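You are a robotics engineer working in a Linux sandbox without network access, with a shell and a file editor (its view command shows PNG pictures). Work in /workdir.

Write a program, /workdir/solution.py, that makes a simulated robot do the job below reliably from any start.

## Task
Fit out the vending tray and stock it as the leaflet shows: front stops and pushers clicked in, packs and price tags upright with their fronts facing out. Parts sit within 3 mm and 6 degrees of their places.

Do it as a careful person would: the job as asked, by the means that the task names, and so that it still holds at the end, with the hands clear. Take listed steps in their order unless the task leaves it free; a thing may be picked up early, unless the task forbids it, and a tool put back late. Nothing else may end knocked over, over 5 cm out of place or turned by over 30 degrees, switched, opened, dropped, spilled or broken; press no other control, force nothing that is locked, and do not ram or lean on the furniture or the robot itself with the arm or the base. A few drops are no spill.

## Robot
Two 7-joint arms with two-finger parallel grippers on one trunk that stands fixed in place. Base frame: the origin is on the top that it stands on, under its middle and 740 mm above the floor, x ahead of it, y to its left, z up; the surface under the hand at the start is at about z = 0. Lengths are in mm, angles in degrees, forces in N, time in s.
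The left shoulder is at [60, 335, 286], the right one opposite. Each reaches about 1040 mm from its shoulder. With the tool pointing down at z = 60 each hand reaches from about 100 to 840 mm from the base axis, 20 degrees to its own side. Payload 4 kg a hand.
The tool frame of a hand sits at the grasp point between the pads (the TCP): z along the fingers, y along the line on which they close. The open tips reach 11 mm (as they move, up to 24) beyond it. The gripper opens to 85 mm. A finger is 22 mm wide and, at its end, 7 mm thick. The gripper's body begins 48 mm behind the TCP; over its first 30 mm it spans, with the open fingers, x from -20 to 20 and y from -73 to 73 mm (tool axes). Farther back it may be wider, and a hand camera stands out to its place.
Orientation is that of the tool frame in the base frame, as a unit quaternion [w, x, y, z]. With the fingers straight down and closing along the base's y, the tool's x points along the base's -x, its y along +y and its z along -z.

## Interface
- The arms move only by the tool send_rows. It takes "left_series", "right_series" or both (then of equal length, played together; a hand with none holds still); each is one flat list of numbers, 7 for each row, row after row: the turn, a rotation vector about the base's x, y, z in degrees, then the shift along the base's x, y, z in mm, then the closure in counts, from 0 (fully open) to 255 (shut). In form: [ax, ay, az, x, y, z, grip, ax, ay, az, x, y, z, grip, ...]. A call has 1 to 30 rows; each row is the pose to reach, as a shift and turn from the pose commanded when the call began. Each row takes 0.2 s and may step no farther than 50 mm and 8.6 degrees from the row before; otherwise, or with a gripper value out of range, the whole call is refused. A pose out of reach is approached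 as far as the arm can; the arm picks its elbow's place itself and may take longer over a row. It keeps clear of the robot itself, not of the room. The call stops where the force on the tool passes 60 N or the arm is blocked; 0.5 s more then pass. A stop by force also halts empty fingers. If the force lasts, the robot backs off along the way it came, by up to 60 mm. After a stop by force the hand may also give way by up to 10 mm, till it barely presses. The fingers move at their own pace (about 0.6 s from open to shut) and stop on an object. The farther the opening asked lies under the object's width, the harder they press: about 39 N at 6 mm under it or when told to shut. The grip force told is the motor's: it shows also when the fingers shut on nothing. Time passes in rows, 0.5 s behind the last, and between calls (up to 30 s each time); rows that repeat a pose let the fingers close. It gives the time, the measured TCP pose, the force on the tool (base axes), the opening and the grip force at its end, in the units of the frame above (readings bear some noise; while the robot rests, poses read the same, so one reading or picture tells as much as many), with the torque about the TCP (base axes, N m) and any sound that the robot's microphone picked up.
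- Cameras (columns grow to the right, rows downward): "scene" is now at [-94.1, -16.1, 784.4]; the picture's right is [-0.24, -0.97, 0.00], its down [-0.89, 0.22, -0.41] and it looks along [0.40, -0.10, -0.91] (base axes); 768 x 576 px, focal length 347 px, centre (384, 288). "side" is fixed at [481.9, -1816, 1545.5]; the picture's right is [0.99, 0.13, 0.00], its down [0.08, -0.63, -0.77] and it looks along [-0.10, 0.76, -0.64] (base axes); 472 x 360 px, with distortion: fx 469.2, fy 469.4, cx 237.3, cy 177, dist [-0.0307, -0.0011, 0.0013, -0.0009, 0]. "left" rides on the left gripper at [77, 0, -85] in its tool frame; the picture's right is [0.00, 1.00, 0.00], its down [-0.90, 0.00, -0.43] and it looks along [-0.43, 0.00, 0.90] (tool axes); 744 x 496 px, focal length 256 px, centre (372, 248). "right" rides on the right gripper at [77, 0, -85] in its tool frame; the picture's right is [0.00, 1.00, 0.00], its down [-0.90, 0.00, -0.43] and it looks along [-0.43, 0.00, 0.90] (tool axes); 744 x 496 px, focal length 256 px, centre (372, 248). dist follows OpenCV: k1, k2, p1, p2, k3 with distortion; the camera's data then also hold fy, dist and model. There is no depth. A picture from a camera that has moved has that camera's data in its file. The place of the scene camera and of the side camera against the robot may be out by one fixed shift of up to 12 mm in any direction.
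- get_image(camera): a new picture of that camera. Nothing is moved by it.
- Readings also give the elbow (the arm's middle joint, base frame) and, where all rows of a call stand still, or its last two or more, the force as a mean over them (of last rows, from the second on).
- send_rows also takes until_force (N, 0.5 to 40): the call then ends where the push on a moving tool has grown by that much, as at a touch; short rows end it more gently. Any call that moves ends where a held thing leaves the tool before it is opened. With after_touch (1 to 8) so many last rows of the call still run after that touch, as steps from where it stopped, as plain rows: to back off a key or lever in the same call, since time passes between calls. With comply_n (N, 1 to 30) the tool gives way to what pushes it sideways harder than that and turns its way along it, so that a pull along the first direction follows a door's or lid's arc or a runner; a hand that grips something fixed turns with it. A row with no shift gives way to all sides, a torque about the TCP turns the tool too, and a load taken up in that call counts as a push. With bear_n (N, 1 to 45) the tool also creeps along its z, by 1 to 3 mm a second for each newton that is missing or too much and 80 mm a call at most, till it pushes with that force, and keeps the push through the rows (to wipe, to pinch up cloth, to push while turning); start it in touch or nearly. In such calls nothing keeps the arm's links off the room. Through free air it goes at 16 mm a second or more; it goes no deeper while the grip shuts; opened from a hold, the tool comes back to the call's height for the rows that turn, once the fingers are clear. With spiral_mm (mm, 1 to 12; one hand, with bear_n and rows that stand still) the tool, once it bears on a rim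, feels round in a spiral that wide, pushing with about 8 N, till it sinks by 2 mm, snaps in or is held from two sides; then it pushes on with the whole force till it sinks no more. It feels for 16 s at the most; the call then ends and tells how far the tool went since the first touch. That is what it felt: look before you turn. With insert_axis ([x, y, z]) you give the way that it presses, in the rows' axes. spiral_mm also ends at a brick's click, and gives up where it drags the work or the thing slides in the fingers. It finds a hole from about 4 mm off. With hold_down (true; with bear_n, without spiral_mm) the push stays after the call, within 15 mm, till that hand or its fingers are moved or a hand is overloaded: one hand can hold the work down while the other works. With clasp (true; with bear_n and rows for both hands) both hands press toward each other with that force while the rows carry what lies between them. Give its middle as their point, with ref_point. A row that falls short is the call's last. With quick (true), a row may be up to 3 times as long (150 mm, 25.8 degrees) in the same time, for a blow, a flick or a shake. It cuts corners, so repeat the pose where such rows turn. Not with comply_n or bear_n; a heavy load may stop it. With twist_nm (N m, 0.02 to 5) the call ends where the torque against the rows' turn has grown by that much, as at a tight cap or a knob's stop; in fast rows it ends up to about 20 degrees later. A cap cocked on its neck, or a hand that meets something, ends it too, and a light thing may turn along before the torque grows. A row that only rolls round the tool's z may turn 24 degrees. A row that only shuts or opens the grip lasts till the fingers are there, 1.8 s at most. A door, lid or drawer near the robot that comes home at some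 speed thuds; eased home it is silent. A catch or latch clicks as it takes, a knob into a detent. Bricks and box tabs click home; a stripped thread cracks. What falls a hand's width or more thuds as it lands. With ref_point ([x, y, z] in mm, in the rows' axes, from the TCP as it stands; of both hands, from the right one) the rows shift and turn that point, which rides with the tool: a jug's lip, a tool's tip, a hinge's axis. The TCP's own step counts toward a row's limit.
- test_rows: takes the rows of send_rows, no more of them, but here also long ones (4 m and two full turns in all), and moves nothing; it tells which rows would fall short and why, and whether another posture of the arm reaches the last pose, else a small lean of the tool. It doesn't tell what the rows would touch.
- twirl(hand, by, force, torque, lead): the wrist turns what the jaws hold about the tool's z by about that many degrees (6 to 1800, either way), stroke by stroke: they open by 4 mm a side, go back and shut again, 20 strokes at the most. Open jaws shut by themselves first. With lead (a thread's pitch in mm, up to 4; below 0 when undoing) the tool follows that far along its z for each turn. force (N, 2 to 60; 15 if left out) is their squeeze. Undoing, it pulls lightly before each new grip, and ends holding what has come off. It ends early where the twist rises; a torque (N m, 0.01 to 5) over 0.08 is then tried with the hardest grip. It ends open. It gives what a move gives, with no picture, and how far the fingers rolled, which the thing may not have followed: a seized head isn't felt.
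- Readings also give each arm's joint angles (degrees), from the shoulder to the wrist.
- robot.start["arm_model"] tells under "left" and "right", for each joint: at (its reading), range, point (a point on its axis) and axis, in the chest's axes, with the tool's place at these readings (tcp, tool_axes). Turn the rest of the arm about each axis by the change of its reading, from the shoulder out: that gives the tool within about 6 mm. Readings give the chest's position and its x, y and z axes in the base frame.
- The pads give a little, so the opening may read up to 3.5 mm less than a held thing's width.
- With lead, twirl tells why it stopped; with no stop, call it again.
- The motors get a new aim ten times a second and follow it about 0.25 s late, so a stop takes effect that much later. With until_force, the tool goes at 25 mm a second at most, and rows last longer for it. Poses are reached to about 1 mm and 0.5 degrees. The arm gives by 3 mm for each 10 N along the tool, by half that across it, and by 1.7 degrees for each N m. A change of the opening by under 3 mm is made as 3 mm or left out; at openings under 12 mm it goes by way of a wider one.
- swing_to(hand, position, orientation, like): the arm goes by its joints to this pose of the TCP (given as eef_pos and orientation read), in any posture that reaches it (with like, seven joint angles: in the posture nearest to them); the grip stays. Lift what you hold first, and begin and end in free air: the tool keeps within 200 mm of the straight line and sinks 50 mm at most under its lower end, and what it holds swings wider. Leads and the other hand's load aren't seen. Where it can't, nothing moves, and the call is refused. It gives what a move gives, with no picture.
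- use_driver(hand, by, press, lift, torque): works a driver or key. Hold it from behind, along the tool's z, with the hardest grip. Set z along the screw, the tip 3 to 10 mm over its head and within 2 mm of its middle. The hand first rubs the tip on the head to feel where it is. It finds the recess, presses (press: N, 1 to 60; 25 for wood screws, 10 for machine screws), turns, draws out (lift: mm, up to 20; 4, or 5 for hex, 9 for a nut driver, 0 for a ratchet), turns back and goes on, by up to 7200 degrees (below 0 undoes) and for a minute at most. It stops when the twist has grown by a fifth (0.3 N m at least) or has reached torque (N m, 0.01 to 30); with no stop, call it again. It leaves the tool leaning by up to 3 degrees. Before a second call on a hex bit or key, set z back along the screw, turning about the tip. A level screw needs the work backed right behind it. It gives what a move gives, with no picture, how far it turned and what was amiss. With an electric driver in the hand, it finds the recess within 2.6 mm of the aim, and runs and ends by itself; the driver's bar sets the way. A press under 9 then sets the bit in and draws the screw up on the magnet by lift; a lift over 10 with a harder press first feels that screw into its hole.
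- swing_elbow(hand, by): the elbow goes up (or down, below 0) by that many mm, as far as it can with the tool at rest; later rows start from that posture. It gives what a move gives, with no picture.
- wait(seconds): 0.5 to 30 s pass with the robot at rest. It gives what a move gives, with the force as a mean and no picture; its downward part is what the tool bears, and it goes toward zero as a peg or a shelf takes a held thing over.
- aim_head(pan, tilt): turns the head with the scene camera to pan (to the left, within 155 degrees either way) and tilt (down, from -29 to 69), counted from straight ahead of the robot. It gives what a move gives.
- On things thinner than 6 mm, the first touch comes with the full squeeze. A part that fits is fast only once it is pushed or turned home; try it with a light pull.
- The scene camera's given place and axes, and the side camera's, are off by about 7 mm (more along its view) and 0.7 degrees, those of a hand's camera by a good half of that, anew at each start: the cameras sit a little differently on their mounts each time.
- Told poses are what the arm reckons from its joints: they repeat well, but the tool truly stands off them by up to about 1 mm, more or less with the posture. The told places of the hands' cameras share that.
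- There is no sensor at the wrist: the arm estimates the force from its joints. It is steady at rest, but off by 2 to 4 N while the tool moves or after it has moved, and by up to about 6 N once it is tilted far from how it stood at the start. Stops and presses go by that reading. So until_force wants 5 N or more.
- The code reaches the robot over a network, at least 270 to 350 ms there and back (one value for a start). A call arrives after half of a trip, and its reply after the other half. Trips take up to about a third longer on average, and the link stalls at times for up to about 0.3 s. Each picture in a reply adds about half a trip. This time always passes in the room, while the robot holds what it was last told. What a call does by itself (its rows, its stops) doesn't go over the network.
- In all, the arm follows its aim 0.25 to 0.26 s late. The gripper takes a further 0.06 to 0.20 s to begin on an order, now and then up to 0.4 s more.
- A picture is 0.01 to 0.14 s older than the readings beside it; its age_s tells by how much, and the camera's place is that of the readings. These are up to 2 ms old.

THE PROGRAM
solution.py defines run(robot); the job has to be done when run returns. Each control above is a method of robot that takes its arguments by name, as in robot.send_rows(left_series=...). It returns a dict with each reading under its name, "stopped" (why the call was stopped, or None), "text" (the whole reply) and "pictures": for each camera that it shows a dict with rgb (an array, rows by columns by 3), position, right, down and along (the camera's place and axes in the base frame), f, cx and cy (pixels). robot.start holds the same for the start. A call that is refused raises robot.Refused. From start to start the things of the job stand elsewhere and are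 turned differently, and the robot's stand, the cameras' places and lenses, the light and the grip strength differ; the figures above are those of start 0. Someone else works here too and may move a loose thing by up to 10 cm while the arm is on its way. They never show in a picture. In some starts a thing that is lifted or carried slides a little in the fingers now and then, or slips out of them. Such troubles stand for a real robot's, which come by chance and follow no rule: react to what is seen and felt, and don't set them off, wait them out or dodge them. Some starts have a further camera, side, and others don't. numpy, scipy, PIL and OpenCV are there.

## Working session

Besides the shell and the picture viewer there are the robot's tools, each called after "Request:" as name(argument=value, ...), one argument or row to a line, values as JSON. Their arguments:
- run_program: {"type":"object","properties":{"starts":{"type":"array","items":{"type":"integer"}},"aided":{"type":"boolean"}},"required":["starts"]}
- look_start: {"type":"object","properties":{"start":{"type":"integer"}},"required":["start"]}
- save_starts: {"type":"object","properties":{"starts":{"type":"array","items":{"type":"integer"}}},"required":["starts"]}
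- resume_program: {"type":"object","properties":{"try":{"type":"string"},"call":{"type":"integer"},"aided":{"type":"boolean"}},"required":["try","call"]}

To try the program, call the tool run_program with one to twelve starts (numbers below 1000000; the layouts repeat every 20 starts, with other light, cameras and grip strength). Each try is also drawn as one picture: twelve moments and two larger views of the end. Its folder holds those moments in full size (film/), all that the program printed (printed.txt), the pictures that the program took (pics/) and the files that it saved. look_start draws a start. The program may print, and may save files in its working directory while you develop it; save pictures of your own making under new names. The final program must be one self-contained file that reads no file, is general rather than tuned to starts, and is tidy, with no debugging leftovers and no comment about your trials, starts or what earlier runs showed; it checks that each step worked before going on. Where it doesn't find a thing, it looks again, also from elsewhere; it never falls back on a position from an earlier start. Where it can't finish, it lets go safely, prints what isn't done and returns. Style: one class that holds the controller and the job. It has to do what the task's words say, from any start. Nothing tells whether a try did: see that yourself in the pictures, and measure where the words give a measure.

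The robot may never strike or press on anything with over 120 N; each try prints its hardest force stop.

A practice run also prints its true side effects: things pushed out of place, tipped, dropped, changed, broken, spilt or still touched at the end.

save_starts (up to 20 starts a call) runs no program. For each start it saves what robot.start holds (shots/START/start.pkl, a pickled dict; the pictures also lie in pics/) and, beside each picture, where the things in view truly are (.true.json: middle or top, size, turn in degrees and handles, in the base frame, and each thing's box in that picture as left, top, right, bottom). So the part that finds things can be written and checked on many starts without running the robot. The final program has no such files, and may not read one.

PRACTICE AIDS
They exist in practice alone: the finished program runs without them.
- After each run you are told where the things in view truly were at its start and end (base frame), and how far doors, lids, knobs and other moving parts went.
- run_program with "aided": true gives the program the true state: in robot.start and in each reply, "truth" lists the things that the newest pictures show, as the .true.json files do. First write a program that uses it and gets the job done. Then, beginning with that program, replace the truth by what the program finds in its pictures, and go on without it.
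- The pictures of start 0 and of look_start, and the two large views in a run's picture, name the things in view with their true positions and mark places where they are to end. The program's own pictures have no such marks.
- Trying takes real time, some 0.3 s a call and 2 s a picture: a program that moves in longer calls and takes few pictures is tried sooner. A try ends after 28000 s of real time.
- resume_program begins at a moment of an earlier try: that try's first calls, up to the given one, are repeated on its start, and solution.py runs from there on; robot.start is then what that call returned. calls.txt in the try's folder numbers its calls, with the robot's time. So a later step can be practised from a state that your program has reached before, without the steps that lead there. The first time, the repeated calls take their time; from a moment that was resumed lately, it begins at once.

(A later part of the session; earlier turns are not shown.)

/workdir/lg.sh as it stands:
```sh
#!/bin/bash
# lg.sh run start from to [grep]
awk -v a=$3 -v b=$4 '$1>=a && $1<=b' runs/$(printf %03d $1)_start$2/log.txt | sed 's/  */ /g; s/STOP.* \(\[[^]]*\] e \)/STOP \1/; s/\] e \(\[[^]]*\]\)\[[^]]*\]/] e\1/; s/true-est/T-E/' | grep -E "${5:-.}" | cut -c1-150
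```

```bash
cd /workdir && ./lg.sh 11 0 232 535 | grep -v "note [oprtb]" | head -190
```

```text
 237.5 l 25 [422.9 72.3 144.5] e[ 0.6 -0.3 -0.5] F [-0.8 -0.4 -1.4] g 53.2 0.1
 237.5 look 35 left call 97
 237.5 note white divider [358.1 72.6 4.8] t88 m0.87 sh1.00 L0 T-E [1.9 0.4 1.2] yaw -142 tilt 90
 237.5 note white divider [339.6 251. 2. ] t90 m0.92 sh0.88 L0 T-E [ 2.4 1. -0. ] yaw -1 tilt 90
 237.5 plan left 5.7 handed [421.1 72.4 23. ] lean 0 open 54 cpu 0.1
 240.1 l 2 [421.1 72.5 77.5] e[ 0. 0.1 -0.5] F [-0.4 -0.2 -0.3] g 53.2 0.2
 240.1 look 36 left call 99
 240.1 note white divider [358. 72.4 5.3] t89 m0.86 sh1.00 L0 T-E [2. 0.6 0.7] yaw -142 tilt 90
 240.1 plan left 5.7 handed [421. 72.1 23. ] lean 0 open 54 cpu 0.1
 242.2 l 1 [420.3 72.6 73.3] e[-0.7 0.5 -0.7] F [-0.8 -0.1 -0.3] g 53.2 0.1
 245.7 l 13 9 [421.1 72. 36.9] e[ 0.1 -0.1 -0.1] F [-0.1 0.1 -0.7] g 53.2 0.0
 248.6 l 10 7 [421.4 72. 19.9] e[ 0.4 -0.1 1.9] F [0.9 0.3 3.2] g 53.2 0.1
 249.7 l 1 [421.4 72. 22. ] e[0. 0. 0.3] F [ 1.1 0. -0.3] g 53.2 0.0
 251.3 l 2 [421.6 71.8 22.4] e[ 0.2 -0.2 0.6] F [ 0.4 -1.2 0.6] g 40.0 32.1
 253.0 l 4 [421.7 71.6 67.9] e[ 0.1 -0.2 0.5] F [-0.5 -0.6 -3. ] g 40.0 32.2
 253.0 - hand_over
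 256.9 l 11 [412.1 144.5 182.1] e[ 0.3 -0.6 -0.4] F [ 1.3 2.2 -2.2] g 40.0 31.8
 262.3 r 18 [348.1 88.3 252.1] e[-0.2 -1.5 0.7] F [0.8 0. 1.8] g 20.4 0.0
 263.8 r 3 [348.4 101.5 224.4] e[ 0. -0.9 0.2] F [-0.2 -1.1 0.6] g 20.4 0.1
 266.8 r 11 9 [348.1 114.7 197.5] e[-0.3 -0.3 0.5] F [-0.3 0.9 1.6] g 20.4 0.0
 268.3 r 2 [347.8 116.5 199. ] e[-0.6 1.5 2. ] F [0.1 3.9 2.1] g 4.0 35.1
 270.5 l 2 [411.8 145. 182.7] e[-0.1 0.1 0.3] F [ 1.6 1.2 -0.7] g 51.6 0.1
 272.4 l 5 [411.7 209.2 212.3] e[-0.4 0.7 0.1] F [ 1.5 0.5 -2.1] g 51.6 0.1
 277.0 l 18 [299.8 620.1 299.9] e[-0.2 0.1 -0.1] F [ 1. -1.7 -1.8] g 51.6 0.1
 279.9 r 6 [274.6 -59.4 87.3] e[-0.6 0.3 0. ] F [-0.7 -0.7 0. ] g 4.0 34.9
 279.9 look 37 right call 115 HELD T-E [ 0.8 -0.7 -1. ] yaw 0 tilt 0
 279.9 tray [ 0.8 -0.1 0. ][0. 0. 0.1] 
 281.7 r 1 [275.9 -59.6 85.1] e[-0. 0.2 -0.2] F [-0.7 -0.2 -0.2] g 4.0 34.8
 282.9 r 2 8 [275.6 -59.5 77.2] e[-0.3 0.3 -0.1] F [-0.2 -0.7 0.3] g 4.0 35.5
 285.2 r 16 7 STOP [275.9 -59.9 71.1] e[-0. -0.1 16.8] F [-0.7 -1. 2. ] g 4.0 34.4
 287.3 r 6 [275.7 -58.8 67.3] e[ 0.8 0.2 -0.3] F [ 0.9 -3.1 -0.2] g 4.0 34.9
 288.4 r 1 [275.5 -58.8 67.3] e[-0.2 0. 0. ] F [ 0.9 -3.5 -0.1] g 4.0 35.0
 288.4 STIR True [-0. -0.1 11.8] -> [-0.4 1. 8. ] 3s
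 290.9 r 9 7 STOP [276.1 -58.9 60. ] e[ 0.4 -0.1 5.7] F [-0.5 -0.9 -0.2] g 4.0 34.3
 290.9 LOW [0.2 0.9 0.7]
 292.4 r 2 [276.2 -58.9 59.9] e[ 0.1 0. -0.1] F [-0.6 -0.3 0.3] g 12.0 0.0
 294.0 r 3 [276.1 -58.6 105.1] e[-0.1 0.3 0.2] F [-0.7 -0.1 -0.6] g 12.0 0.0
 295.4 r 2 [ 275.5 -103.3 124.4] e[-0.8 0.3 -0.8] F [-0.2 0.4 -0.8] g 12.0 0.1
 295.4 look 38 right call 125
 295.4 tray [-0.3 0.8 0. ][0. 0. 0.1] 
 295.4 FIT white divider m0.90 sh0.88 L0 [0.5 0.4 0. ] 0.0 T-E [0.9 0.1 0. ] yaw -0 tilt 0
 295.4 OK white divider at x -8, y 40
 295.4 == fill white divider at x -8, y 100 call 125
 295.4 plan left inf [415.5 267.6 2. ] lean 90 open 18 cpu 0.0
 295.4 - move_aside
 295.4 plan left inf [415.5 267.6 2. ] lean 90 open 18 cpu 0.0
 295.4 plan left 0.5 [382.8 299.2 59.1] lean 0 open 18 cpu 0.5
 302.2 r 17 [ 333.8 -577.9 285.6] e[ 33.8 42.1 -14.4] F [-0.3 -0.4 0.4] g 12.0 0.0 right hand out of reach, approached as far as the arm can: row 16 (
 302.2 !! pick the right hand fell short of its pose
 302.2 == fill white divider at x -8, y 100 call 126
 302.2 - free_hands
 302.2 - search
 302.2 plan left inf [415.5 267.6 2. ] lean 90 open 18 cpu 0.0
 302.2 - move_aside
 302.2 plan left inf [415.5 267.6 2. ] lean 90 open 18 cpu 0.0
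 302.2 plan left 0.5 [382.8 299.2 59.1] lean 0 open 18 cpu 0.5
 302.2 - unwind
 305.3 r 3 15 [ 334.1 -577.5 299.6] e[ 0.3 0.4 -0.4] F [-0.5 -0.8 0.3] g 12.0 0.1
 312.3 r 1 [ 299.9 -620.4 300.4] e[-0.1 -0.4 0.4] F [ 0.8 -0.3 -0.4] g 12.0 0.1
 318.0 l 23 [382.3 299.4 144.7] e[-0.5 0.2 -0.3] F [ 0.6 -0.1 -1.1] g 17.6 0.0
 318.0 look 39 left call 131
 318.0 plan left -0.3 [384.9 298.7 59.1] lean 0 open 18 cpu 0.5
 320.8 l 1 [384.6 298.3 114.1] e[-0.3 -0.4 -0. ] F [ 0.1 -1.1 -1.1] g 17.6 0.0
 320.8 look 40 left call 133
 320.8 plan left -0.3 [384.8 298.8 59.1] lean 0 open 18 cpu 0.5
 323.7 l 1 [385.1 298.4 109.9] e[ 0.3 -0.4 -0.2] F [ 0.8 -0.8 -0.6] g 17.6 0.2
 327.2 l 13 9 [384.9 298.9 59.2] e[0.1 0.1 0.1] F [ 0. -1. 0.5] g 17.6 0.1
 328.7 l 2 [384.7 299. 59.1] e[-0.1 0.2 0. ] F [-0.1 -0.6 -0.3] g 4.0 35.0
 330.4 l 4 [384.7 298.7 104.1] e[ 0. -0.3 0. ] F [ 0. -1.3 -1.6] g 4.0 35.2
 330.4 - put_down
 337.6 l 27 [404.7 351.1 78.5] e[-0.4 0.3 -0.6] F [0.6 0.3 0.1] g 4.0 34.6
 341.1 l 18 7 STOP [405.8 351. 59. ] e[ 0.7 0.2 14.9] F [ 0. -0.6 0.3] g 4.0 34.7
 342.6 l 2 [405.8 351. 59. ] e[0. 0. 0.] F [ 0.1 -0.1 -0.3] g 12.0 0.0
 344.3 l 4 [404.5 351. 103.7] e[-1.3 0. -0.3] F [-0.1 -0.6 -0.7] g 12.0 0.0
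 344.3 plan left inf [415.5 267.6 2. ] lean 90 open 18 cpu 0.0
 344.3 !! pick the divider cannot be grasped where it is
 344.3 == fill white divider at x -8, y 100 call 141
 344.3 - free_hands
 347.2 l 10 14 [404.5 351.2 153.7] e[0. 0.2 0. ] F [-0.1 0.3 -2.2] g 12.0 0.0
 347.2 - search
 347.2 plan left inf [415.5 267.6 2. ] lean 90 open 18 cpu 0.0
 347.2 - move_aside
 347.2 plan left inf [415.5 267.6 2. ] lean 90 open 18 cpu 0.0
 347.2 plan right 1.1 [266. 301.7 59.1] lean 0 open 18 cpu 0.5
 351.9 l 8 [300.5 619.8 300.4] e[ 0.5 -0.2 0.4] F [-0.8 0.7 -1.2] g 12.0 0.1
 358.3 r 23 [265.4 301.9 146.6] e[-0.6 0.2 1.6] F [ 0.8 -1.3 -1.1] g 17.9 0.0
 358.3 look 41 right call 145
 358.3 note white divider [341.6 252.1 2. ] t90 m0.92 sh0.94 L0 T-E [ 0.4 -0.1 -0. ] yaw -1 tilt 90
 358.3 plan right -0.3 [266.7 302.5 59.1] lean 0 open 18 cpu 0.5
 361.9 r 1 [266.6 302.2 113.8] e[-0.1 -0.3 -0.3] F [ 0.3 -1.3 0.9] g 17.9 0.0
 361.9 look 42 right call 147
 361.9 note white divider [341.2 252.5 2. ] t90 m0.92 sh0.84 L0 T-E [ 0.8 -0.5 -0. ] yaw -1 tilt 90
 361.9 plan right -0.3 [266.4 302.9 59.1] lean 0 open 18 cpu 0.5
 364.9 r 1 [265.9 302.3 110.3] e[-0.5 -0.6 0.2] F [-0.7 -0.8 0.6] g 17.9 0.0
 368.3 r 13 9 [266.7 302.9 57.9] e[ 0.3 0. -1.2] F [-1.3 -1.8 1.1] g 17.9 0.1
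 369.8 r 2 [266.6 303. 58.7] e[ 0.2 0.1 -0.4] F [-1.1 -1.7 1.6] g 4.0 34.8
 371.3 r 3 [266.8 302.6 103.7] e[ 0.2 -0.4 0. ] F [ 0.8 0.2 -0.3] g 4.0 35.3
 371.3 - put_down
 375.3 r 11 [471.4 207.4 79.2] e[0. 0.3 0.5] F [-0.5 -0.5 -0.8] g 4.0 35.4
 378.9 r 18 7 STOP [471.5 207.4 58.8] e[ 0.1 0.3 15.1] F [-0.5 0.1 2. ] g 4.0 34.6
 380.4 r 2 [471.5 207.4 58.7] e[ 0. 0. -0.1] F [-0.4 0.2 1.5] g 12.0 0.1
 381.9 r 3 [471.6 206.8 103.3] e[ 0.1 -0.6 -0.4] F [-1.1 -0.8 -0.4] g 12.0 0.1
 381.9 plan right 8.8 handed [275.2 253.9 23. ] lean 0 open 54 cpu 0.1
 387.4 r 21 [275.1 253.7 145.5] e[-0.1 -0.2 0.5] F [-0.2 -0.5 -0.1] g 53.2 0.1
 387.4 look 43 right call 157
 387.4 note white divider [341.5 252.2 2. ] t90 m0.92 sh1.00 L0 T-E [ 0.5 -0.2 -0. ] yaw -1 tilt 90
 387.4 plan right 9.0 handed [275.5 253.3 23. ] lean 0 open 54 cpu 0.1
 389.8 r 2 [275.1 254.1 78.3] e[-0.4 0.8 0.3] F [ 0.1 -1.6 1.5] g 53.2 0.1
 389.8 look 44 right call 159
 389.8 note white divider [341. 251.9 2. ] t90 m0.92 sh1.00 L0 T-E [ 1. 0.1 -0. ] yaw -1 tilt 90
 389.8 plan right 8.1 handed [275. 253.1 23. ] lean 0 open 54 cpu 0.1
 391.7 r 1 [275.4 253. 73.7] e[ 0.4 -0.1 -0.3] F [-0.5 -1.5 1.2] g 53.2 0.1
 395.2 r 13 9 [274.3 252.5 36.7] e[-0.7 -0.6 -0.3] F [-0.5 0.6 -0.8] g 53.2 0.1
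 398.1 r 10 7 [275.2 253.1 19.8] e[0.2 0. 1.8] F [-1.8 -0.5 3.3] g 53.2 0.1
 399.2 r 1 [275.4 253.1 21.7] e[0.2 0. 0.1] F [-1.7 0.3 0. ] g 53.2 0.0
 400.7 r 2 [275.3 253. 22. ] e[ 0.1 -0.1 0.4] F [-2.1 0.4 1.3] g 40.0 33.1
 402.3 r 4 [274.9 252.8 67.4] e[-0.4 -0.2 0.4] F [-0.4 -0.2 0.1] g 40.0 33.3
 402.3 - hand_over
 409.4 r 30 [306. 19.2 128. ] e[-0.1 -0.6 -0.1] F [-0.1 -0.4 0.3] g 40.0 33.4
 413.7 r 19 [ 340.9 -278.1 160.3] e[ -6.2 65.4 -22.1] F [ 0.1 -0.4 -0.2] g 40.0 33.3 right hand out of reach, approached as far as the arm can: row 17
 413.7 !! hand_over the right hand fell short of its pose
 413.7 == fill white divider at x -8, y 100 call 167
 413.7 - free_hands
 413.7 - put_down
 413.7 - unwind
 420.9 r 24 15 [ 340.3 -277.9 300.1] e[-0.6 0.2 0.1] F [-0.3 0.4 -0.1] g 40.0 33.2
 437.6 r 10 [ 553.2 -463.1 41.5] e[ 0.3 -0.1 -0.5] F [-0.3 -0.5 0. ] g 40.0 33.0
 441.2 r 18 7 STOP [ 553.6 -463.5 23.2] e[ 0.7 -0.5 16.2] F [-1.2 -0.9 0.4] g 40.0 33.4
 442.9 r 2 [ 552.7 -463.3 23. ] e[-0.9 0.2 -0.2] F [ 0. -0.8 -0.3] g 48.0 0.0
 444.4 r 3 [ 551.8 -463.1 67.3] e[-0.9 0.2 -0.7] F [-0.2 -1.4 0.1] g 48.0 0.0
 444.4 - search
 444.4 plan right 6.6 handed [ 506. -546.7 23. ] lean 0 open 54 cpu 0.6
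 452.1 r 26 [ 505.9 -546.3 145.2] e[-0.1 0.4 0.2] F [-1.4 -1.7 -1.1] g 54.0 0.0
 452.1 look 45 right call 175
 452.1 note white divider [ 519.8 -520.4 2. ] t90 m0.94 sh1.00 L0 T-E [-0.8 -0.6 -0. ] yaw -2 tilt 90
 452.1 plan right 5.8 handed [ 539. -486.5 23. ] lean 0 open 54 cpu 0.4
 454.6 r 2 [ 538.6 -486.2 144.7] e[-0.4 0.3 -0.3] F [ 0. -1. 0.5] g 54.0 0.1
 454.6 look 46 right call 177
 454.6 note white divider [ 520.2 -520.5 2. ] t90 m0.95 sh1.00 L0 T-E [-1.2 -0.5 -0. ] yaw -2 tilt 90
 454.6 plan right 5.7 handed [ 500.9 -554.4 23. ] lean 0 open 54 cpu 0.4
 457.4 r 2 [ 500.4 -554.5 144.8] e[-0.5 -0.1 -0.2] F [ 0.8 -1. 0.8] g 54.0 0.0
 457.4 look 47 right call 179
 457.4 note white divider [ 520.1 -519.8 2. ] t90 m0.94 sh1.00 L0 T-E [-1.1 -1.2 -0. ] yaw -2 tilt 90
 457.4 plan right 5.6 handed [ 540.8 -483.3 23. ] lean 0 open 54 cpu 0.4
 459.9 r 2 [ 540.5 -483.2 145.1] e[-0.3 0.1 0.1] F [-0.5 -1.4 0. ] g 54.0 0.0
 459.9 look 48 right call 181
 459.9 note white divider [ 519.9 -520.4 2. ] t90 m0.95 sh1.00 L0 T-E [-0.9 -0.6 -0. ] yaw -2 tilt 90
 459.9 plan right 5.6 handed [ 540.7 -483.9 23. ] lean 0 open 54 cpu 0.4
 462.4 r 2 [ 540.3 -483.8 77.1] e[-0.4 0.1 -0.9] F [-0.3 -0.9 0.7] g 54.0 0.1
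 462.4 look 49 right call 183
 462.4 note white divider [ 519.8 -520.8 2.1] t90 m0.95 sh1.00 L0 T-E [-0.8 -0.2 -0.1] yaw -2 tilt 90
 462.4 plan right 5.7 handed [ 500.5 -554.7 23. ] lean 0 open 54 cpu 0.4
 465.6 r 5 [ 500.6 -554.3 145.9] e[0.1 0.4 0.9] F [ 0.3 -0.3 0.1] g 54.0 0.0
 465.6 look 50 right call 185
 465.6 note white divider [ 519.8 -520.2 2. ] t90 m0.95 sh1.00 L0 T-E [-0.8 -0.8 -0. ] yaw -2 tilt 90
 465.6 plan right 5.7 handed [ 502.1 -551.5 23. ] lean 0 open 54 cpu 0.4
 465.6 !! pick the divider does not stay in one place
 465.6 == fill white divider at x -8, y 100 call 185
 465.6 - free_hands
 465.6 - search
 465.6 plan right 6.5 handed [ 534.7 -494.1 23. ] lean 0 open 54 cpu 0.6
 469.6 r 2 [ 534.8 -494.1 144.1] e[ 0.1 0. -0.9] F [ 1.2 -1.6 0.7] g 54.0 0.2
 469.6 look 51 right call 187
 469.6 note white divider [ 520.1 -520.6 2.1] t90 m0.95 sh1.00 L0 T-E [-1.1 -0.4 -0.1] yaw -2 tilt 90
 469.6 plan right 5.8 handed [ 539.4 -486.8 23. ] lean 0 open 54 cpu 0.5
 472.1 r 2 [ 539.8 -486.9 78. ] e[ 0.4 -0.1 0. ] F [ 0.5 -1.8 0.7] g 54.0 0.0
 472.1 look 52 right call 189
 472.1 note white divider [ 520. -520.7 2.1] t90 m0.95 sh1.00 L0 T-E [-1. -0.3 -0.1] yaw -2 tilt 90
 472.1 plan right 5.6 handed [ 540.8 -484.2 23. ] lean 0 open 54 cpu 0.4
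 474.5 r 1 [ 540.3 -484.6 74. ] e[-0.5 -0.4 0. ] F [ 1. -1.2 1.4] g 54.0 0.1
 477.9 r 13 9 [ 540.7 -484.2 36.6] e[-0.1 0. -0.4] F [ 1.5 -2. 0.8] g 54.0 0.0
 480.8 r 10 7 [ 541. -484.6 20.3] e[ 0.2 -0.4 2.3] F [-0.3 -2.7 4.4] g 54.0 1.0
 481.9 r 1 [ 540.7 -484.5 22.1] e[-0.3 0.1 0. ] F [-0.4 -1.3 0.7] g 54.0 0.1
 483.6 r 2 [ 540.7 -484.6 22.5] e[-0.2 -0. 0.4] F [-0.2 -1.2 1.7] g 40.0 34.2
 485.3 r 4 [ 541. -484.2 67.8] e[0.3 0.4 0.3] F [-0.3 0. 0.3] g 40.0 34.8
 485.3 - hand_over
 489.9 r 18 [ 351.5 -334.3 188.5] e[ 0.1 -0.4 0.5] F [-0.2 -0.2 -0.5] g 40.0 35.2
 496.0 l 22 [ 427.1 -285.3 235.9] e[0.3 1.2 1. ] F [ 1.1 0.8 -1.1] g 20.0 0.1
 498.3 l 3 [ 417.2 -305.6 214.2] e[-0.5 0. 0.6] F [ 1.6 1. -0.8] g 20.0 0.1
 501.4 l 11 9 [ 408.2 -324.4 192.5] e[-0.5 0.4 0.1] F [ 1.5 0.8 -0.5] g 20.0 0.1
 503.1 l 2 [ 408.2 -324.3 192.8] e[-0.5 0.5 0.4] F [ 1.6 1.1 -0.6] g 4.0 34.8
 504.6 r 2 [ 351.8 -334.1 188.6] e[ 0.4 -0.1 0.4] F [-0.3 -0.3 -0.5] g 52.0 0.0
 506.4 r 5 [ 331. -379.2 238.2] e[ 0.1 -0.3 0. ] F [-0.2 -0.1 -1.4] g 52.0 0.0
 511.4 r 20 [ 300.2 -620. 300. ] e[ 0.2 0. -0. ] F [ 0.4 0.3 -1.2] g 52.0 0.0
 517.2 l 24 [269.4 1.1 86.5] e[-0.9 0.2 -0.1] F [-0.1 1.1 0.4] g 4.0 35.0
 517.2 look 53 left call 205 HELD T-E [ 2.3 -0.2 -0.9] yaw 180 tilt 0
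 517.2 tray [ 0. -0.3 0. ][ 0. 0. -0.] 
 518.9 l 1 [270.6 1.1 84.3] e[ 0.2 0.5 -0.3] F [-0.8 0.5 -0.5] g 4.0 34.9
 520.2 l 2 8 [269.5 0.8 76.7] e[-0.9 0.2 0.1] F [ 0.2 -0.3 -0.9] g 4.0 35.3
 524.0 l 16 7 STOP [269.5 0.5 59.5] e[-0.9 -0.1 5.9] F [ 0.4 -0.8 0.1] g 4.0 34.6
```

```bash
cd /workdir && ./lg.sh 11 10 280 470 | grep -v "note [oprtw]" | head -130
```

```text
 281.0 r 2 [218.9 20.1 52.8] e[ 0.5 -0.2 10.5] F [-3.7 -6.3 24.8] g 2.6 43.9 heard: snap
 282.1 r 1 [218.5 20.2 52.9] e[-0.4 0.1 0.1] F [-1.9 -0.4 0.1] g 2.6 43.1
 283.5 r 2 [219.4 20.1 52.8] e[0.5 0. 0. ] F [-0.6 -0.6 -1.1] g 10.9 0.1
 285.1 r 4 [219.7 19.8 98.1] e[ 0.3 -0.3 0.3] F [ 0. -1. 0.2] g 10.9 0.1
 285.1 OK blue front stop at x -72, y 70
 285.1 == fill blue front stop at x -72, y 0 call 118
 285.1 plan right 7.5 handed [258.4 127.3 27.3] lean 5 open 64 cpu 0.6
 285.1 plan left 4.3 [186. 274. 44.8] lean 30 open 17 cpu 0.3
 291.9 r 22 [ 359.8 -557.7 277.7] e[ 59.8 62.3 -22.3] F [0.1 0.3 0. ] g 10.9 0.0 right hand out of reach, approached as far as the arm can: row 20 (ro
 291.9 !! pick the right hand fell short of its pose
 291.9 == fill blue front stop at x -72, y 0 call 119
 291.9 - free_hands
 291.9 - search
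 291.9 plan right 8.1 handed [258.4 127.3 27.3] lean 5 open 64 cpu 0.7
 291.9 plan left 4.3 [186. 274. 44.8] lean 30 open 17 cpu 0.4
 291.9 - unwind
 295.6 r 4 15 [ 359.7 -557.3 299.2] e[-0.1 0.4 -0.8] F [-0.2 -0.8 -0.7] g 10.9 0.0
 301.9 r 1 [ 300. -620. 300.] e[0. 0. 0.] F [ 0. 0. -0.5] g 10.9 0.0
 305.8 l 14 [185.6 273.8 144.7] e[-0.4 -0.2 -0.3] F [0.6 1.6 0.9] g 16.8 0.0
 305.8 look 33 left call 124
 305.8 note blue front stop [178.6 276.5 15. ] t0 m1.00 sh1.00 L73 T-E [-0.6 0.5 0. ] yaw -0 tilt 0
 305.8 plan left 3.5 [186.5 273.9 44.8] lean 30 open 17 cpu 0.3
 308.3 l 2 [185.4 274.3 99.9] e[-1.1 0.4 0.1] F [-0.2 -0.3 0.3] g 16.8 0.0
 308.3 look 34 left call 126
 308.3 note blue front stop [178.5 276.4 15. ] t0 m0.99 sh1.00 L81 T-E [-0.5 0.6 0. ] yaw -0 tilt 0
 308.3 plan left 3.5 [186.4 273.8 44.8] lean 30 open 17 cpu 0.3
 310.5 l 1 [186.9 273.8 95.4] e[ 0.5 0. -0.4] F [ 0.6 -0.1 0. ] g 16.8 0.0
 314.0 l 13 9 [186.3 273.7 45.1] e[-0.1 -0.1 0.3] F [0. 0.5 1.4] g 16.8 0.0
 315.6 l 2 [186.1 274. 45. ] e[-0.3 0.2 0.2] F [0.2 0.5 1.6] g 2.6 43.5
 317.3 l 4 [186.3 273.6 89.9] e[ 0.2 -0.4 -0.1] F [-2. 1.3 -0.1] g 2.6 43.5
 320.8 l 13 [218.7 -56. 104.7] e[ 0.2 -0.4 -0.3] F [0.4 0.4 0.7] g 2.6 43.2
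 320.8 look 35 left call 132 HELD T-E [-0.2 1. -0.7] yaw 0 tilt 0
 320.8 tray [-0. -0.2 0. ][ 0. 0. -0.] 
 322.5 l 1 [218.1 -55.4 103. ] e[-0.4 0.4 0. ] F [0. 0.3 0.7] g 2.6 43.4
 324.9 l 8 8 [218.3 -55.9 74.4] e[-0.2 -0.1 -0.6] F [ 0.9 -0.1 0.6] g 2.6 43.6
 329.0 l 16 7 STOP [218.8 -56.4 58.7] e[ 0.3 -0.6 6.7] F [0.3 1.4 0.8] g 2.6 43.7
 329.0 LOW [ 0.3 -0.6 1.7]
 329.0 - press
 330.2 l 2 [218.9 -56.5 58.5] e[ 0.1 -0.1 5.2] F [-0.4 2.5 11.1] g 2.6 44.2
 331.4 l 2 [218.8 -56.8 58.2] e[ 0. -0.4 8.8] F [-0.5 2.8 18.8] g 3.3 43.7
 332.7 l 2 [218.7 -56.4 57.1] e[-0.1 0. 11.3] F [-1.4 4.5 26.2] g 2.6 43.7 heard: snap
 333.8 l 1 [218.3 -56.2 57.2] e[-0.4 0.2 0.1] F [-0.1 0.2 2.9] g 2.6 44.0
 335.4 l 2 [218. -55.7 56.9] e[-0.7 0.7 -0.2] F [ 0.3 0.8 -0.1] g 10.9 0.0
 336.8 l 3 [217.6 -55.4 102. ] e[-0.4 0.3 0.1] F [0.4 1.6 0.7] g 10.9 0.1
 336.8 OK blue front stop at x -72, y 0
 336.8 == fill blue front stop at x -72, y -70 call 141
 336.8 plan right 8.1 handed [258.4 127.3 27.3] lean 5 open 64 cpu 0.6
 343.2 l 21 [300.2 621.4 299.6] e[ 0.2 1.4 -0.4] F [-1.6 1.2 1. ] g 10.9 0.1
 348.7 r 19 [259. 127.4 146.3] e[0.6 0.1 1.3] F [ 0.7 -0.4 -0.8] g 63.4 0.0
 348.7 look 36 right call 144
 348.7 note blue front stop [250.8 120.9 4.4] t107 m0.97 sh1.00 L87 T-E [ 0.2 0.1 -0.4] yaw -180 tilt 107
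 348.7 plan right 6.9 handed [256.8 128.2 27.3] lean 5 open 64 cpu 0.6
 351.9 r 2 [256.9 128.3 82.4] e[0.1 0.1 0.1] F [-0.4 -0.7 -0.5] g 63.4 0.1
 351.9 look 37 right call 146
 351.9 note blue front stop [250.7 121.1 2.6] t115 m0.83 sh1.00 L109 T-E [ 0.3 -0.1 1.4] yaw 0 tilt 107
 351.9 plan right 7.9 handed [249.8 119.9 28.1] lean 5 open 58 cpu 0.2
 355.6 r 2 [249.8 119.7 79.1] e[ 0. -0.2 0. ] F [-0.6 -1.1 0.7] g 57.1 0.1
 359.0 r 13 9 [249.2 119.8 27.2] e[-0.6 -0.1 -0.9] F [-0.7 -0.6 -1.1] g 57.1 0.1
 360.5 r 2 [249.2 119.8 27.6] e[-0.6 -0.1 -0.5] F [-0.8 -0.8 -0.5] g 50.2 42.5
 361.9 r 3 [249.3 119.6 71.9] e[ 0.1 -0.2 -0.7] F [ 0. -0.2 -1.2] g 50.2 42.8
 361.9 - hand_over
 366.3 r 17 [ 379.4 -300.7 195.4] e[-0.6 -0.5 0.6] F [ 1.5 -1.3 2.8] g 50.2 42.0
 373.3 l 30 [428.7 -68.4 186.8] e[-0.4 0.4 0.2] F [-0.8 -4.2 3. ] g 18.8 0.0
 375.9 l 9 [ 379.8 -201.7 196.3] e[-0.1 -0.6 -0.3] F [-2.7 -3.7 3.1] g 18.8 0.1
 377.2 l 2 [ 379.5 -230.5 191.2] e[-0.3 0.1 -0.1] F [-1.9 -3.9 4.4] g 18.8 0.0
 380.2 l 11 9 [ 379.7 -259.2 186.7] e[0.1 1. 0.7] F [-2.2 -2. 5.5] g 19.1 0.9
 381.6 l 2 [ 379.8 -259.2 188.2] e[0.2 1. 2.2] F [-2.3 -2.3 7.2] g 14.9 49.4
 384.0 l 2 [ 379.8 -259.5 187.8] e[0.2 0.7 1.8] F [-1.4 -4.2 3.5] g 19.1 0.0
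 386.0 l 6 [ 380.2 -181.4 200.3] e[0.2 0. 0.1] F [-2.5 -5.6 4. ] g 19.1 0.1
 386.0 !! hand_over the fingers closed to 14.9 mm on a front stop 3 mm wide
 386.0 == fill blue front stop at x -72, y -70 call 158
 386.0 - free_hands
 393.1 l 30 [404.2 355.3 218.2] e[0.1 0.6 0.5] F [-1.4 -2. 1.1] g 19.1 0.1
 395.8 l 9 [299.5 619.8 300.2] e[-0.5 -0.2 0.2] F [ 0. -0.1 0.2] g 19.1 0.1
 395.8 - put_down
 400.1 r 13 [ 518. -359.4 47.3] e[-0.1 0.6 -0.3] F [-0.4 -0.5 -0.4] g 50.2 43.0
 403.4 r 18 7 STOP [ 517.9 -360.1 29.3] e[-0.2 -0.1 16.7] F [-1.2 -0.7 1. ] g 50.2 42.5
 404.9 r 2 [ 518.1 -360.1 29.3] e[0.2 0. 0. ] F [-0.9 -1. 0.7] g 58.1 0.1
 406.5 r 4 [ 518.3 -359.7 74.8] e[0.2 0.4 0.5] F [-0.6 -1.8 -0.7] g 58.1 0.0
 406.5 - search
 406.5 plan right 7.1 handed [ 518.9 -360.1 23.2] lean 10 open 64 cpu 0.2
 408.8 r 5 [ 518.9 -360.1 145.3] e[-0. -0. 0.3] F [ 0.8 -1.8 -0.7] g 64.0 0.2
 408.8 look 38 right call 166
 408.8 note blue front stop [ 518. -360.3 2.6] t115 m1.02 sh1.00 L90 T-E [-0. -0.7 0.4] yaw -180 tilt 116
 408.8 plan right 6.7 handed [ 523.3 -360.3 25.2] lean 5 open 64 cpu 0.3
 411.6 r 2 [ 523.6 -360.2 79.4] e[ 0.3 0.1 -0.8] F [ 0.3 -2.2 0.8] g 64.0 0.0
 411.6 look 39 right call 168
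 411.6 note blue front stop [ 518.2 -360.1 2.6] t115 m0.99 sh1.00 L110 T-E [-0.2 -0.9 0.4] yaw 179 tilt 116
 411.6 plan right 6.7 handed [ 523.5 -360.1 25.2] lean 5 open 64 cpu 0.2
 413.8 r 1 [ 523.7 -360.7 76. ] e[ 0.2 -0.6 -0.2] F [-0.6 -1.2 0.2] g 64.0 0.1
 417.2 r 13 9 [ 523.8 -360. 24.8] e[ 0.3 0.1 -0.4] F [0.6 0.1 0.2] g 64.0 0.1
 418.9 r 2 [ 523.9 -359.9 25.1] e[ 0.4 0.2 -0.1] F [0.6 0.4 0.6] g 50.2 44.0
 420.3 r 3 [ 524.1 -359.9 70.2] e[0.2 0. 0.1] F [-0.3 -1.7 -0.1] g 50.2 43.3
 420.3 - hand_over
 424.7 r 17 [ 380.2 -300.3 192.8] e[0.2 0.7 0.1] F [ 0.9 -1. 1.5] g 50.2 43.7
 431.6 l 30 [427.9 -67.8 187.4] e[-1.2 -0.4 -0.5] F [-1.7 -2.4 2.5] g 19.1 0.1
 434.3 l 9 [ 379.5 -198.8 198.9] e[-0.6 0.2 0.8] F [-2.6 -3.1 2.6] g 19.1 0.0
 435.7 l 3 [ 379.3 -228.9 192.3] e[-0.8 -0.3 -0.5] F [-2.4 -3.2 3.3] g 19.1 0.2
 438.6 l 10 9 [ 380.6 -258.2 187.6] e[ 0.5 -0.1 0. ] F [-1.6 -3.7 2.7] g 19.1 0.1
 440.2 l 2 [ 380.8 -258.1 188. ] e[0.7 0. 0.4] F [-1.8 -4.2 4.4] g 2.6 43.7
 441.8 r 2 [ 380.2 -300.4 192.3] e[ 0.1 0.4 -0.4] F [ 0.8 -0.7 2.2] g 62.0 0.1
 443.7 r 5 [ 379.8 -345.5 245.9] e[-0.6 -0.2 -0.1] F [ 1.6 -1.8 1.7] g 62.0 0.2
 449.4 r 27 [ 311.4 -578.9 285. ] e[ 11.4 41.1 -15. ] F [ 0.1 -0.8 -0.6] g 62.0 0.1 right hand out of reach, approached as far as the arm can: row 24 
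 449.4 !! hand_over the right hand fell short of its pose
 449.4 == fill blue front stop at x -72, y -70 call 181
 449.4 - free_hands
 449.4 - unwind
 450.8 r 3 15 [ 310.8 -578.2 300.1] e[-0.6 0.7 0.1] F [-0.1 -0.5 -0.3] g 62.0 0.1
 457.1 r 1 [ 300.2 -619.7 299.6] e[ 0.2 0.3 -0.4] F [ 0.9 -0.7 0.2] g 62.0 0.1
 457.1 - put_down
 464.8 l 30 [ 442.7 -234.4 136.2] e[0.5 0.5 0. ] F [-1.6 1.3 0.9] g 2.6 43.8
 466.2 l 2 [ 442.7 -235.2 62.1] e[ 0.5 -0.3 0.9] F [-1.8 1.4 -0.3] g 2.6 43.4
 469.6 l 18 7 STOP [ 442.2 -235.1 42.9] e[ 0. -0.2 16.7] F [-2.1 2.8 1.9] g 2.6 43.8
```

```bash
cd /workdir && grep -n "== fill.*pack" runs/011_start10/log.txt | head -5;  ./lg.sh 11 10 720 900 | grep -v "note [obw]" | head -120
```

```text
588: 735.9 == fill purple small pack at x -22, y 70 call 328
592: 735.9 == fill purple small pack at x -22, y 70 call 328
626: 773.4 == fill purple small pack at x -49, y 70 call 346
658: 817.7 == fill purple small pack at x -49, y 70 call 368
665: 831.0 == fill purple small pack at x -49, y 70 call 371
 721.2 l 4 [413.3 -51.8 92.6] e[-0.1 -0.5 0. ] F [-0.1 0.8 -1. ] g 3.6 44.5
 724.6 l 12 [ 184.8 -120.7 86. ] e[-0.2 -0.6 0.4] F [-1.3 0.8 0.3] g 3.6 44.8
 724.6 look 62 left call 321 HELD T-E [0.2 1.1 0.6] yaw -0 tilt 0
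 724.6 tray [ 0. -0.8 0. ][0. 0. 0.] 
 726.2 l 1 [ 185.3 -121.3 83.8] e[ 0.3 -0.4 0.2] F [-1.4 1.2 0.3] g 3.6 44.3
 727.7 l 3 8 [ 185.3 -120.6 73.3] e[ 0.3 0.3 -0.3] F [0. 1.3 0. ] g 3.6 44.2
 731.6 l 16 7 STOP [ 185.4 -121. 55.6] e[ 0.4 -0.1 5. ] F [-0.4 0.8 1.5] g 3.6 44.3
 731.6 LOW [ 0.4 -0.1 0. ]
 733.0 l 2 [ 185.4 -120.9 55.5] e[ 0. 0.1 -0.1] F [-0.6 0.7 1.2] g 11.9 0.1
 734.6 l 3 [ 185.5 -120.9 100.6] e[0.1 0. 0.1] F [-2.4 1.2 0.7] g 11.9 0.0
 735.9 l 2 [ 230.4 -121.3 120.9] e[-0.1 -0.4 0.4] F [-0.9 0.6 0.3] g 11.9 0.1
 735.9 look 63 left call 328
 735.9 tray [ 0.1 -0.1 0. ][0. 0. 0.] 
 735.9 FIT teal price tag m0.80 sh0.78 L1 [ 0.3 -0.2 -0. ] 0.3 T-E [-0.2 0.6 0. ] yaw -0 tilt 0
 735.9 OK teal price tag at x -100, y -70
 735.9 == fill purple small pack at x -22, y 70 call 328
 735.9 plan left 0.5 [ 180.2 -338.6 72.1] lean 0 open 64 cpu 0.5
 735.9 plan left 0.7 [ 113.7 -125.9 72.1] lean 0 open 64 cpu 0.7
 735.9 !! pick no clear way for the left hand
 735.9 == fill purple small pack at x -22, y 70 call 328
 735.9 - free_hands
 741.2 l 11 14 [ 229.7 -121.2 171. ] e[-0.7 0.1 0.1] F [-0.6 0. 0.8] g 64.4 0.0
 741.2 - search
 741.2 plan left 1.8 [ 189.3 -336.6 70.9] lean 15 open 64 cpu 0.5
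 741.2 plan left 0.7 [ 113.7 -125.9 72.1] lean 0 open 64 cpu 0.7
 745.5 l 9 [ 113.5 -125.5 145. ] e[-0.2 0.4 0. ] F [-1.5 0.6 1.9] g 64.4 0.0
 745.5 look 64 left call 331
 745.5 note purple small pack [ 107.4 -129.4 37. ] t0 m0.76 sh1.00 L4 T-E [0.6 1.4 0. ] yaw -0 tilt 0
 745.5 note purple small pack [ 173.3 -340.9 37. ] t0 m0.77 sh1.00 L3 T-E [-0.3 0.9 0. ] yaw -0 tilt 0
 745.5 plan left 0.1 [ 113.8 -126.5 72.1] lean 0 open 64 cpu 0.7
 748.2 l 1 [ 113.2 -126.7 127.2] e[-0.6 -0.2 0.1] F [-2.2 0.8 1.9] g 64.4 0.1
 748.2 look 65 left call 333
 748.2 note purple small pack [ 107.8 -129.2 37. ] t0 m0.80 sh1.00 L5 T-E [0.2 1.2 0. ] yaw -0 tilt 0
 748.2 note purple small pack [ 173.5 -340.8 37. ] t0 m0.76 sh1.00 L4 T-E [-0.5 0.8 0. ] yaw -0 tilt 0
 748.2 plan left 0.1 [ 114.1 -126.3 72.1] lean 0 open 64 cpu 0.8
 751.0 l 1 [ 114.3 -126.5 123.2] e[ 0.2 -0.2 0.1] F [-2.3 0.3 2.1] g 64.4 0.1
 754.5 l 13 9 [ 114.1 -125.3 71.3] e[-0. 1. -0.8] F [-0.3 0.3 1.1] g 64.4 0.0
 756.5 l 2 [ 114. -126.3 71.6] e[-0.1 -0. -0.5] F [-0.7 0.5 0.9] g 50.2 18.3
 758.1 l 3 [ 113.5 -126.2 116.9] e[-0.5 0.1 0.3] F [-1. 1.1 -1.2] g 50.2 18.3
 761.3 l 11 [270.1 19.6 141.1] e[-0.3 0.1 -0.5] F [-0.3 0.8 0.6] g 50.2 18.5
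 761.3 look 66 left call 339 HELD T-E [-0.4 0.4 0.5] yaw -0 tilt 0
 761.3 tray [ 0. -0.6 0. ][0. 0. 0.] 
 762.9 l 1 [270.5 19.3 138.9] e[ 0.2 0.5 -0.7] F [0. 0.3 0.8] g 50.2 19.0
 764.0 l 1 8 [270.9 19.3 137.7] e[0.6 0.5 0.1] F [-0.2 0.8 0.9] g 50.2 18.4
 768.9 l 20 7 STOP [269.9 19.2 83.3] e[-0.4 0.4 4.7] F [-0.7 0.6 1.9] g 50.2 18.3
 768.9 LOW [-0.4 0.4 -0.3]
 770.4 l 2 [269.9 19.2 83.2] e[ 0. 0. -0.1] F [-0.3 0. 1.2] g 57.1 0.2
 772.0 l 3 [270.2 19.3 128.4] e[0.3 0.1 0.2] F [-0.7 0. 0.2] g 57.1 0.1
 773.4 l 2 [270.4 -26.1 148.7] e[ 0.4 -0.4 0.2] F [0.2 1.3 0.5] g 57.1 0.0
 773.4 look 67 left call 346
 773.4 tray [ 0. -0.2 0. ][0. 0. 0.] 
 773.4 FIT purple small pack m0.72 sh0.99 L4 [-0.8 -0.1 -0. ] 0.4 T-E [-1.5 1.3 0. ] yaw -0 tilt 0
 773.4 OK purple small pack at x -22, y 70
 773.4 == fill purple small pack at x -49, y 70 call 346
 773.4 plan left 2.2 [ 189.4 -337.1 70.9] lean 15 open 64 cpu 0.5
 777.7 l 8 [ 189.1 -336.8 144.6] e[-0.3 0.3 -0.4] F [-1.6 0. 1.3] g 64.4 0.0
 777.7 look 68 left call 348
 777.7 note purple small pack [ 173.1 -340.8 37. ] t0 m0.79 sh1.00 L2 T-E [-0.1 0.8 -0. ] yaw 0 tilt 0
 777.7 plan left 1.5 [ 189.1 -337.3 70.9] lean 15 open 64 cpu 0.5
 780.5 l 1 [ 189.3 -337.6 126.4] e[ 0.2 -0.3 0.5] F [-2. 0. 0.9] g 64.4 0.0
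 780.5 look 69 left call 350
 780.5 note purple small pack [ 173.3 -340.9 37. ] t0 m0.78 sh1.00 L2 T-E [-0.3 0.9 -0. ] yaw 1 tilt 0
 780.5 plan left 1.5 [ 189.2 -337.4 70.9] lean 15 open 64 cpu 0.5
 782.9 l 1 [ 189.5 -337.4 121.9] e[ 0.3 -0. 0. ] F [-2.1 -0.1 1.9] g 64.4 0.1
 786.3 l 13 9 [ 189.4 -337.2 71. ] e[0.2 0.2 0.1] F [-1.7 -0.2 1.9] g 64.4 0.0
 787.7 l 2 [ 189.6 -337.1 70.9] e[0.4 0.3 0. ] F [-1.7 -0.1 2.3] g 50.2 18.6
 789.5 l 4 [ 189.7 -337.4 116.5] e[ 0.1 -0.3 0.6] F [-2.2 -0.1 0. ] g 50.2 18.6
 792.5 l 9 [252.9 18.8 165.1] e[0.1 0.2 0.2] F [-0.4 0. 0.4] g 50.2 18.1
 792.5 look 70 left call 356 HELD T-E [-0.2 0.4 -0.1] yaw 1 tilt 0
 792.5 tray [0.4 0.4 0. ][ 0. 0. -0.] 
 794.1 l 1 [254.1 18.6 162.4] e[ 0.9 -0.5 -0.5] F [-0.9 -0.2 0.7] g 50.2 18.6
 795.3 l 1 8 [253.3 18.7 160.7] e[ 0.1 -0.4 -0.2] F [-0.7 -0.6 0.7] g 50.2 18.6
 800.2 l 28 7 STOP [252.8 19.3 108. ] e[-0.4 0.2 30.1] F [-1.1 0. -0.1] g 50.2 19.1
 802.2 l 6 [253.1 19. 107.7] e[ 1.3 -1.2 3.2] F [-2. 0.4 5.8] g 50.2 19.6
 804.3 l 6 [255.4 18.2 107.7] e[ 0.7 -1.8 3.2] F [-3.4 -1. 7. ] g 50.2 19.9
 806.3 l 6 [252.2 18.3 107.5] e[ 1.8 -0.1 3. ] F [-0.2 0.7 3.5] g 50.2 20.0
 808.3 l 6 [256. 17.1 107.6] e[ 0.3 -1.7 3.1] F [-3. -0.6 6.7] g 50.2 19.1
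 810.4 l 6 [252.5 19.6 107.7] e[ 1.5 -2.5 3.2] F [ 0. -1.1 6. ] g 50.2 19.6
 812.4 l 6 [252.3 16.7 107.3] e[1.3 0.6 2.8] F [-0.7 2.8 5.6] g 50.2 19.9
 814.5 l 6 [256.8 17. 107.7] e[ 0.1 -1.6 3.2] F [-3.2 -0.9 5.6] g 50.2 20.2
 816.5 l 6 [254.9 21.2 107.4] e[ 2.1 -2.4 2.9] F [-0.7 -1.5 4. ] g 50.2 19.5
 817.7 l 2 [252.8 19. 107.7] e[ 0. -0.3 -0.3] F [-2.5 0.3 -1.3] g 50.2 19.4
 817.7 STIR False [-0.4 0.2 25.1] -> [-0.4 -0.1 24.8] 18s
 817.7 LOW [-0.4 -0.1 24.8]
 817.7 !! seat the small pack does not go into its place
 817.7 == fill purple small pack at x -49, y 70 call 368
 817.7 - free_hands
 820.6 l 10 14 [253.1 19. 157.7] e[0.3 0. 0. ] F [-1.2 -0.5 -1.8] g 50.2 20.2
 820.6 - put_down
 828.3 l 30 [442.9 301.7 206.3] e[ 0.8 -0.4 0.2] F [ 0.6 0. -2.2] g 50.2 19.4
 831.0 l 8 STOP [471.1 345.5 95.3] e[-0.5 0. 4.4] F [-0.1 1.3 -1.2] g 50.2 19.6 stops so far: 1, the hardest at 60 N
 831.0 !! put_down the left hand was stopped: stopped in row 8 (left hand): the force on the tool passed its limit at 60 N (the readings are from afte
 831.0 == fill purple small pack at x -49, y 70 call 371
 831.0 - free_hands
 834.1 l 11 14 [471.6 345.1 145.4] e[ 0.5 -0.4 0.1] F [ 1.4 2.4 -2.3] g 50.2 19.4 stops so far: 1, the hardest at 60 N
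 834.1 - put_down
 836.1 l 2 [473.3 345.1 94.8] e[ 1.7 -0.4 3.9] F [0.6 1.1 9.4] g 50.2 20.5 stops so far: 1, the hardest at 60 N
 837.7 l 20 7 STOP [471.2 346.5 91.8] e[-0.4 1. 35.9] F [-0.2 1. 1.3] g 50.2 20.0 stops so far: 1, the hardest at 60 N
 839.1 l 2 [471.3 345.4 91.7] e[ 0.1 -1.1 -0.1] F [0.8 0.8 0.5] g 57.8 0.0 stops so far: 1, the hardest at 60 N
 840.6 l 3 [472. 344.1 136.9] e[ 0.7 -1.3 0.2] F [1.2 0.9 0.4] g 57.8 0.1 stops so far: 1, the hardest at 60 N
 840.6 - search
 840.6 plan left 0.2 [483.1 367.1 93. ] lean 0 open 64 cpu 0.7
 843.6 l 4 [483.8 366.4 148. ] e[ 0.7 -0.7 -0. ] F [-1. -0.8 1. ] g 63.7 0.0 stops so far: 1, the hardest at 60 N
 843.6 look 71 left call 378
 843.6 note purple small pack [477.4 360.4 37. ] t0 m0.59 sh1.00 L4 T-E [-0.4 0.6 0. ] yaw -0 tilt 0
 843.6 plan left -0.3 [480.6 366.6 72.1] lean 0 open 64 cpu 0.6
 846.4 l 1 [480.5 366.5 122.7] e[-0.1 -0.1 -0.4] F [-0.1 -1.1 1. ] g 63.7 0.0 stops so far: 1, the hardest at 60 N
 849.9 l 13 9 [480.7 366.2 72.1] e[ 0.1 -0.4 0. ] F [-0.4 -0.8 1.3] g 63.7 0.0 stops so far: 1, the hardest at 60 N
 851.3 l 2 [480.7 366.2 72.1] e[ 0.1 -0.4 0. ] F [-0.3 -0.8 1.1] g 50.2 18.8 stops so far: 1, the hardest at 60 N
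 853.0 l 4 [480.3 366.2 117.4] e[-0.4 0. 0.3] F [-0.5 0.8 -1.4] g 50.2 19.2 stops so far: 1, the hardest at 60 N
 860.0 l 30 [270.4 76. 201.8] e[-0.6 -0.2 -0.3] F [-0.3 0.8 0.7] g 50.2 19.2 stops so far: 1, the hardest at 60 N
 862.2 l 7 [229.9 18.3 166.3] e[ 0.2 -0.7 0.2] F [-0.6 0.7 0.1] g 50.2 19.0 stops so far: 1, the hardest at 60 N
 862.2 look 72 left call 385 HELD T-E [-0.6 1.5 -3.2] yaw -0 tilt 2
 862.2 tray [ 0. -0.5 0. ][0. 0. 0.] 
 863.8 l 1 [230.3 18.5 163.3] e[ 0.6 -0.1 -0.8] F [-0.2 -0.4 -0.2] g 50.2 18.6 stops so far: 1, the hardest at 60 N
 864.8 l 1 8 [230.2 18.1 162.3] e[ 0.5 -0.5 0.2] F [-0.6 -0.3 0.2] g 50.2 18.9 stops so far: 1, the hardest at 60 N
 871.2 l 28 7 STOP [230.1 18.3 86.6] e[ 0.4 -0.3 7.5] F [-0.9 1.8 1.5] g 50.2 19.1 stops so far: 1, the hardest at 60 N
 871.2 LOW [ 0.4 -0.3 2.5]
 872.6 l 2 [230.1 18.3 86.6] e[0. 0. 0.] F [-0.4 1.4 0.7] g 57.1 0.0 stops so far: 1, the hardest at 60 N
 874.2 l 4 [230. 18.5 132.2] e[-0.1 0.2 0.6] F [-0.7 -0.2 0.7] g 57.1 0.1 stops so far: 1, the hardest at 60 N
```

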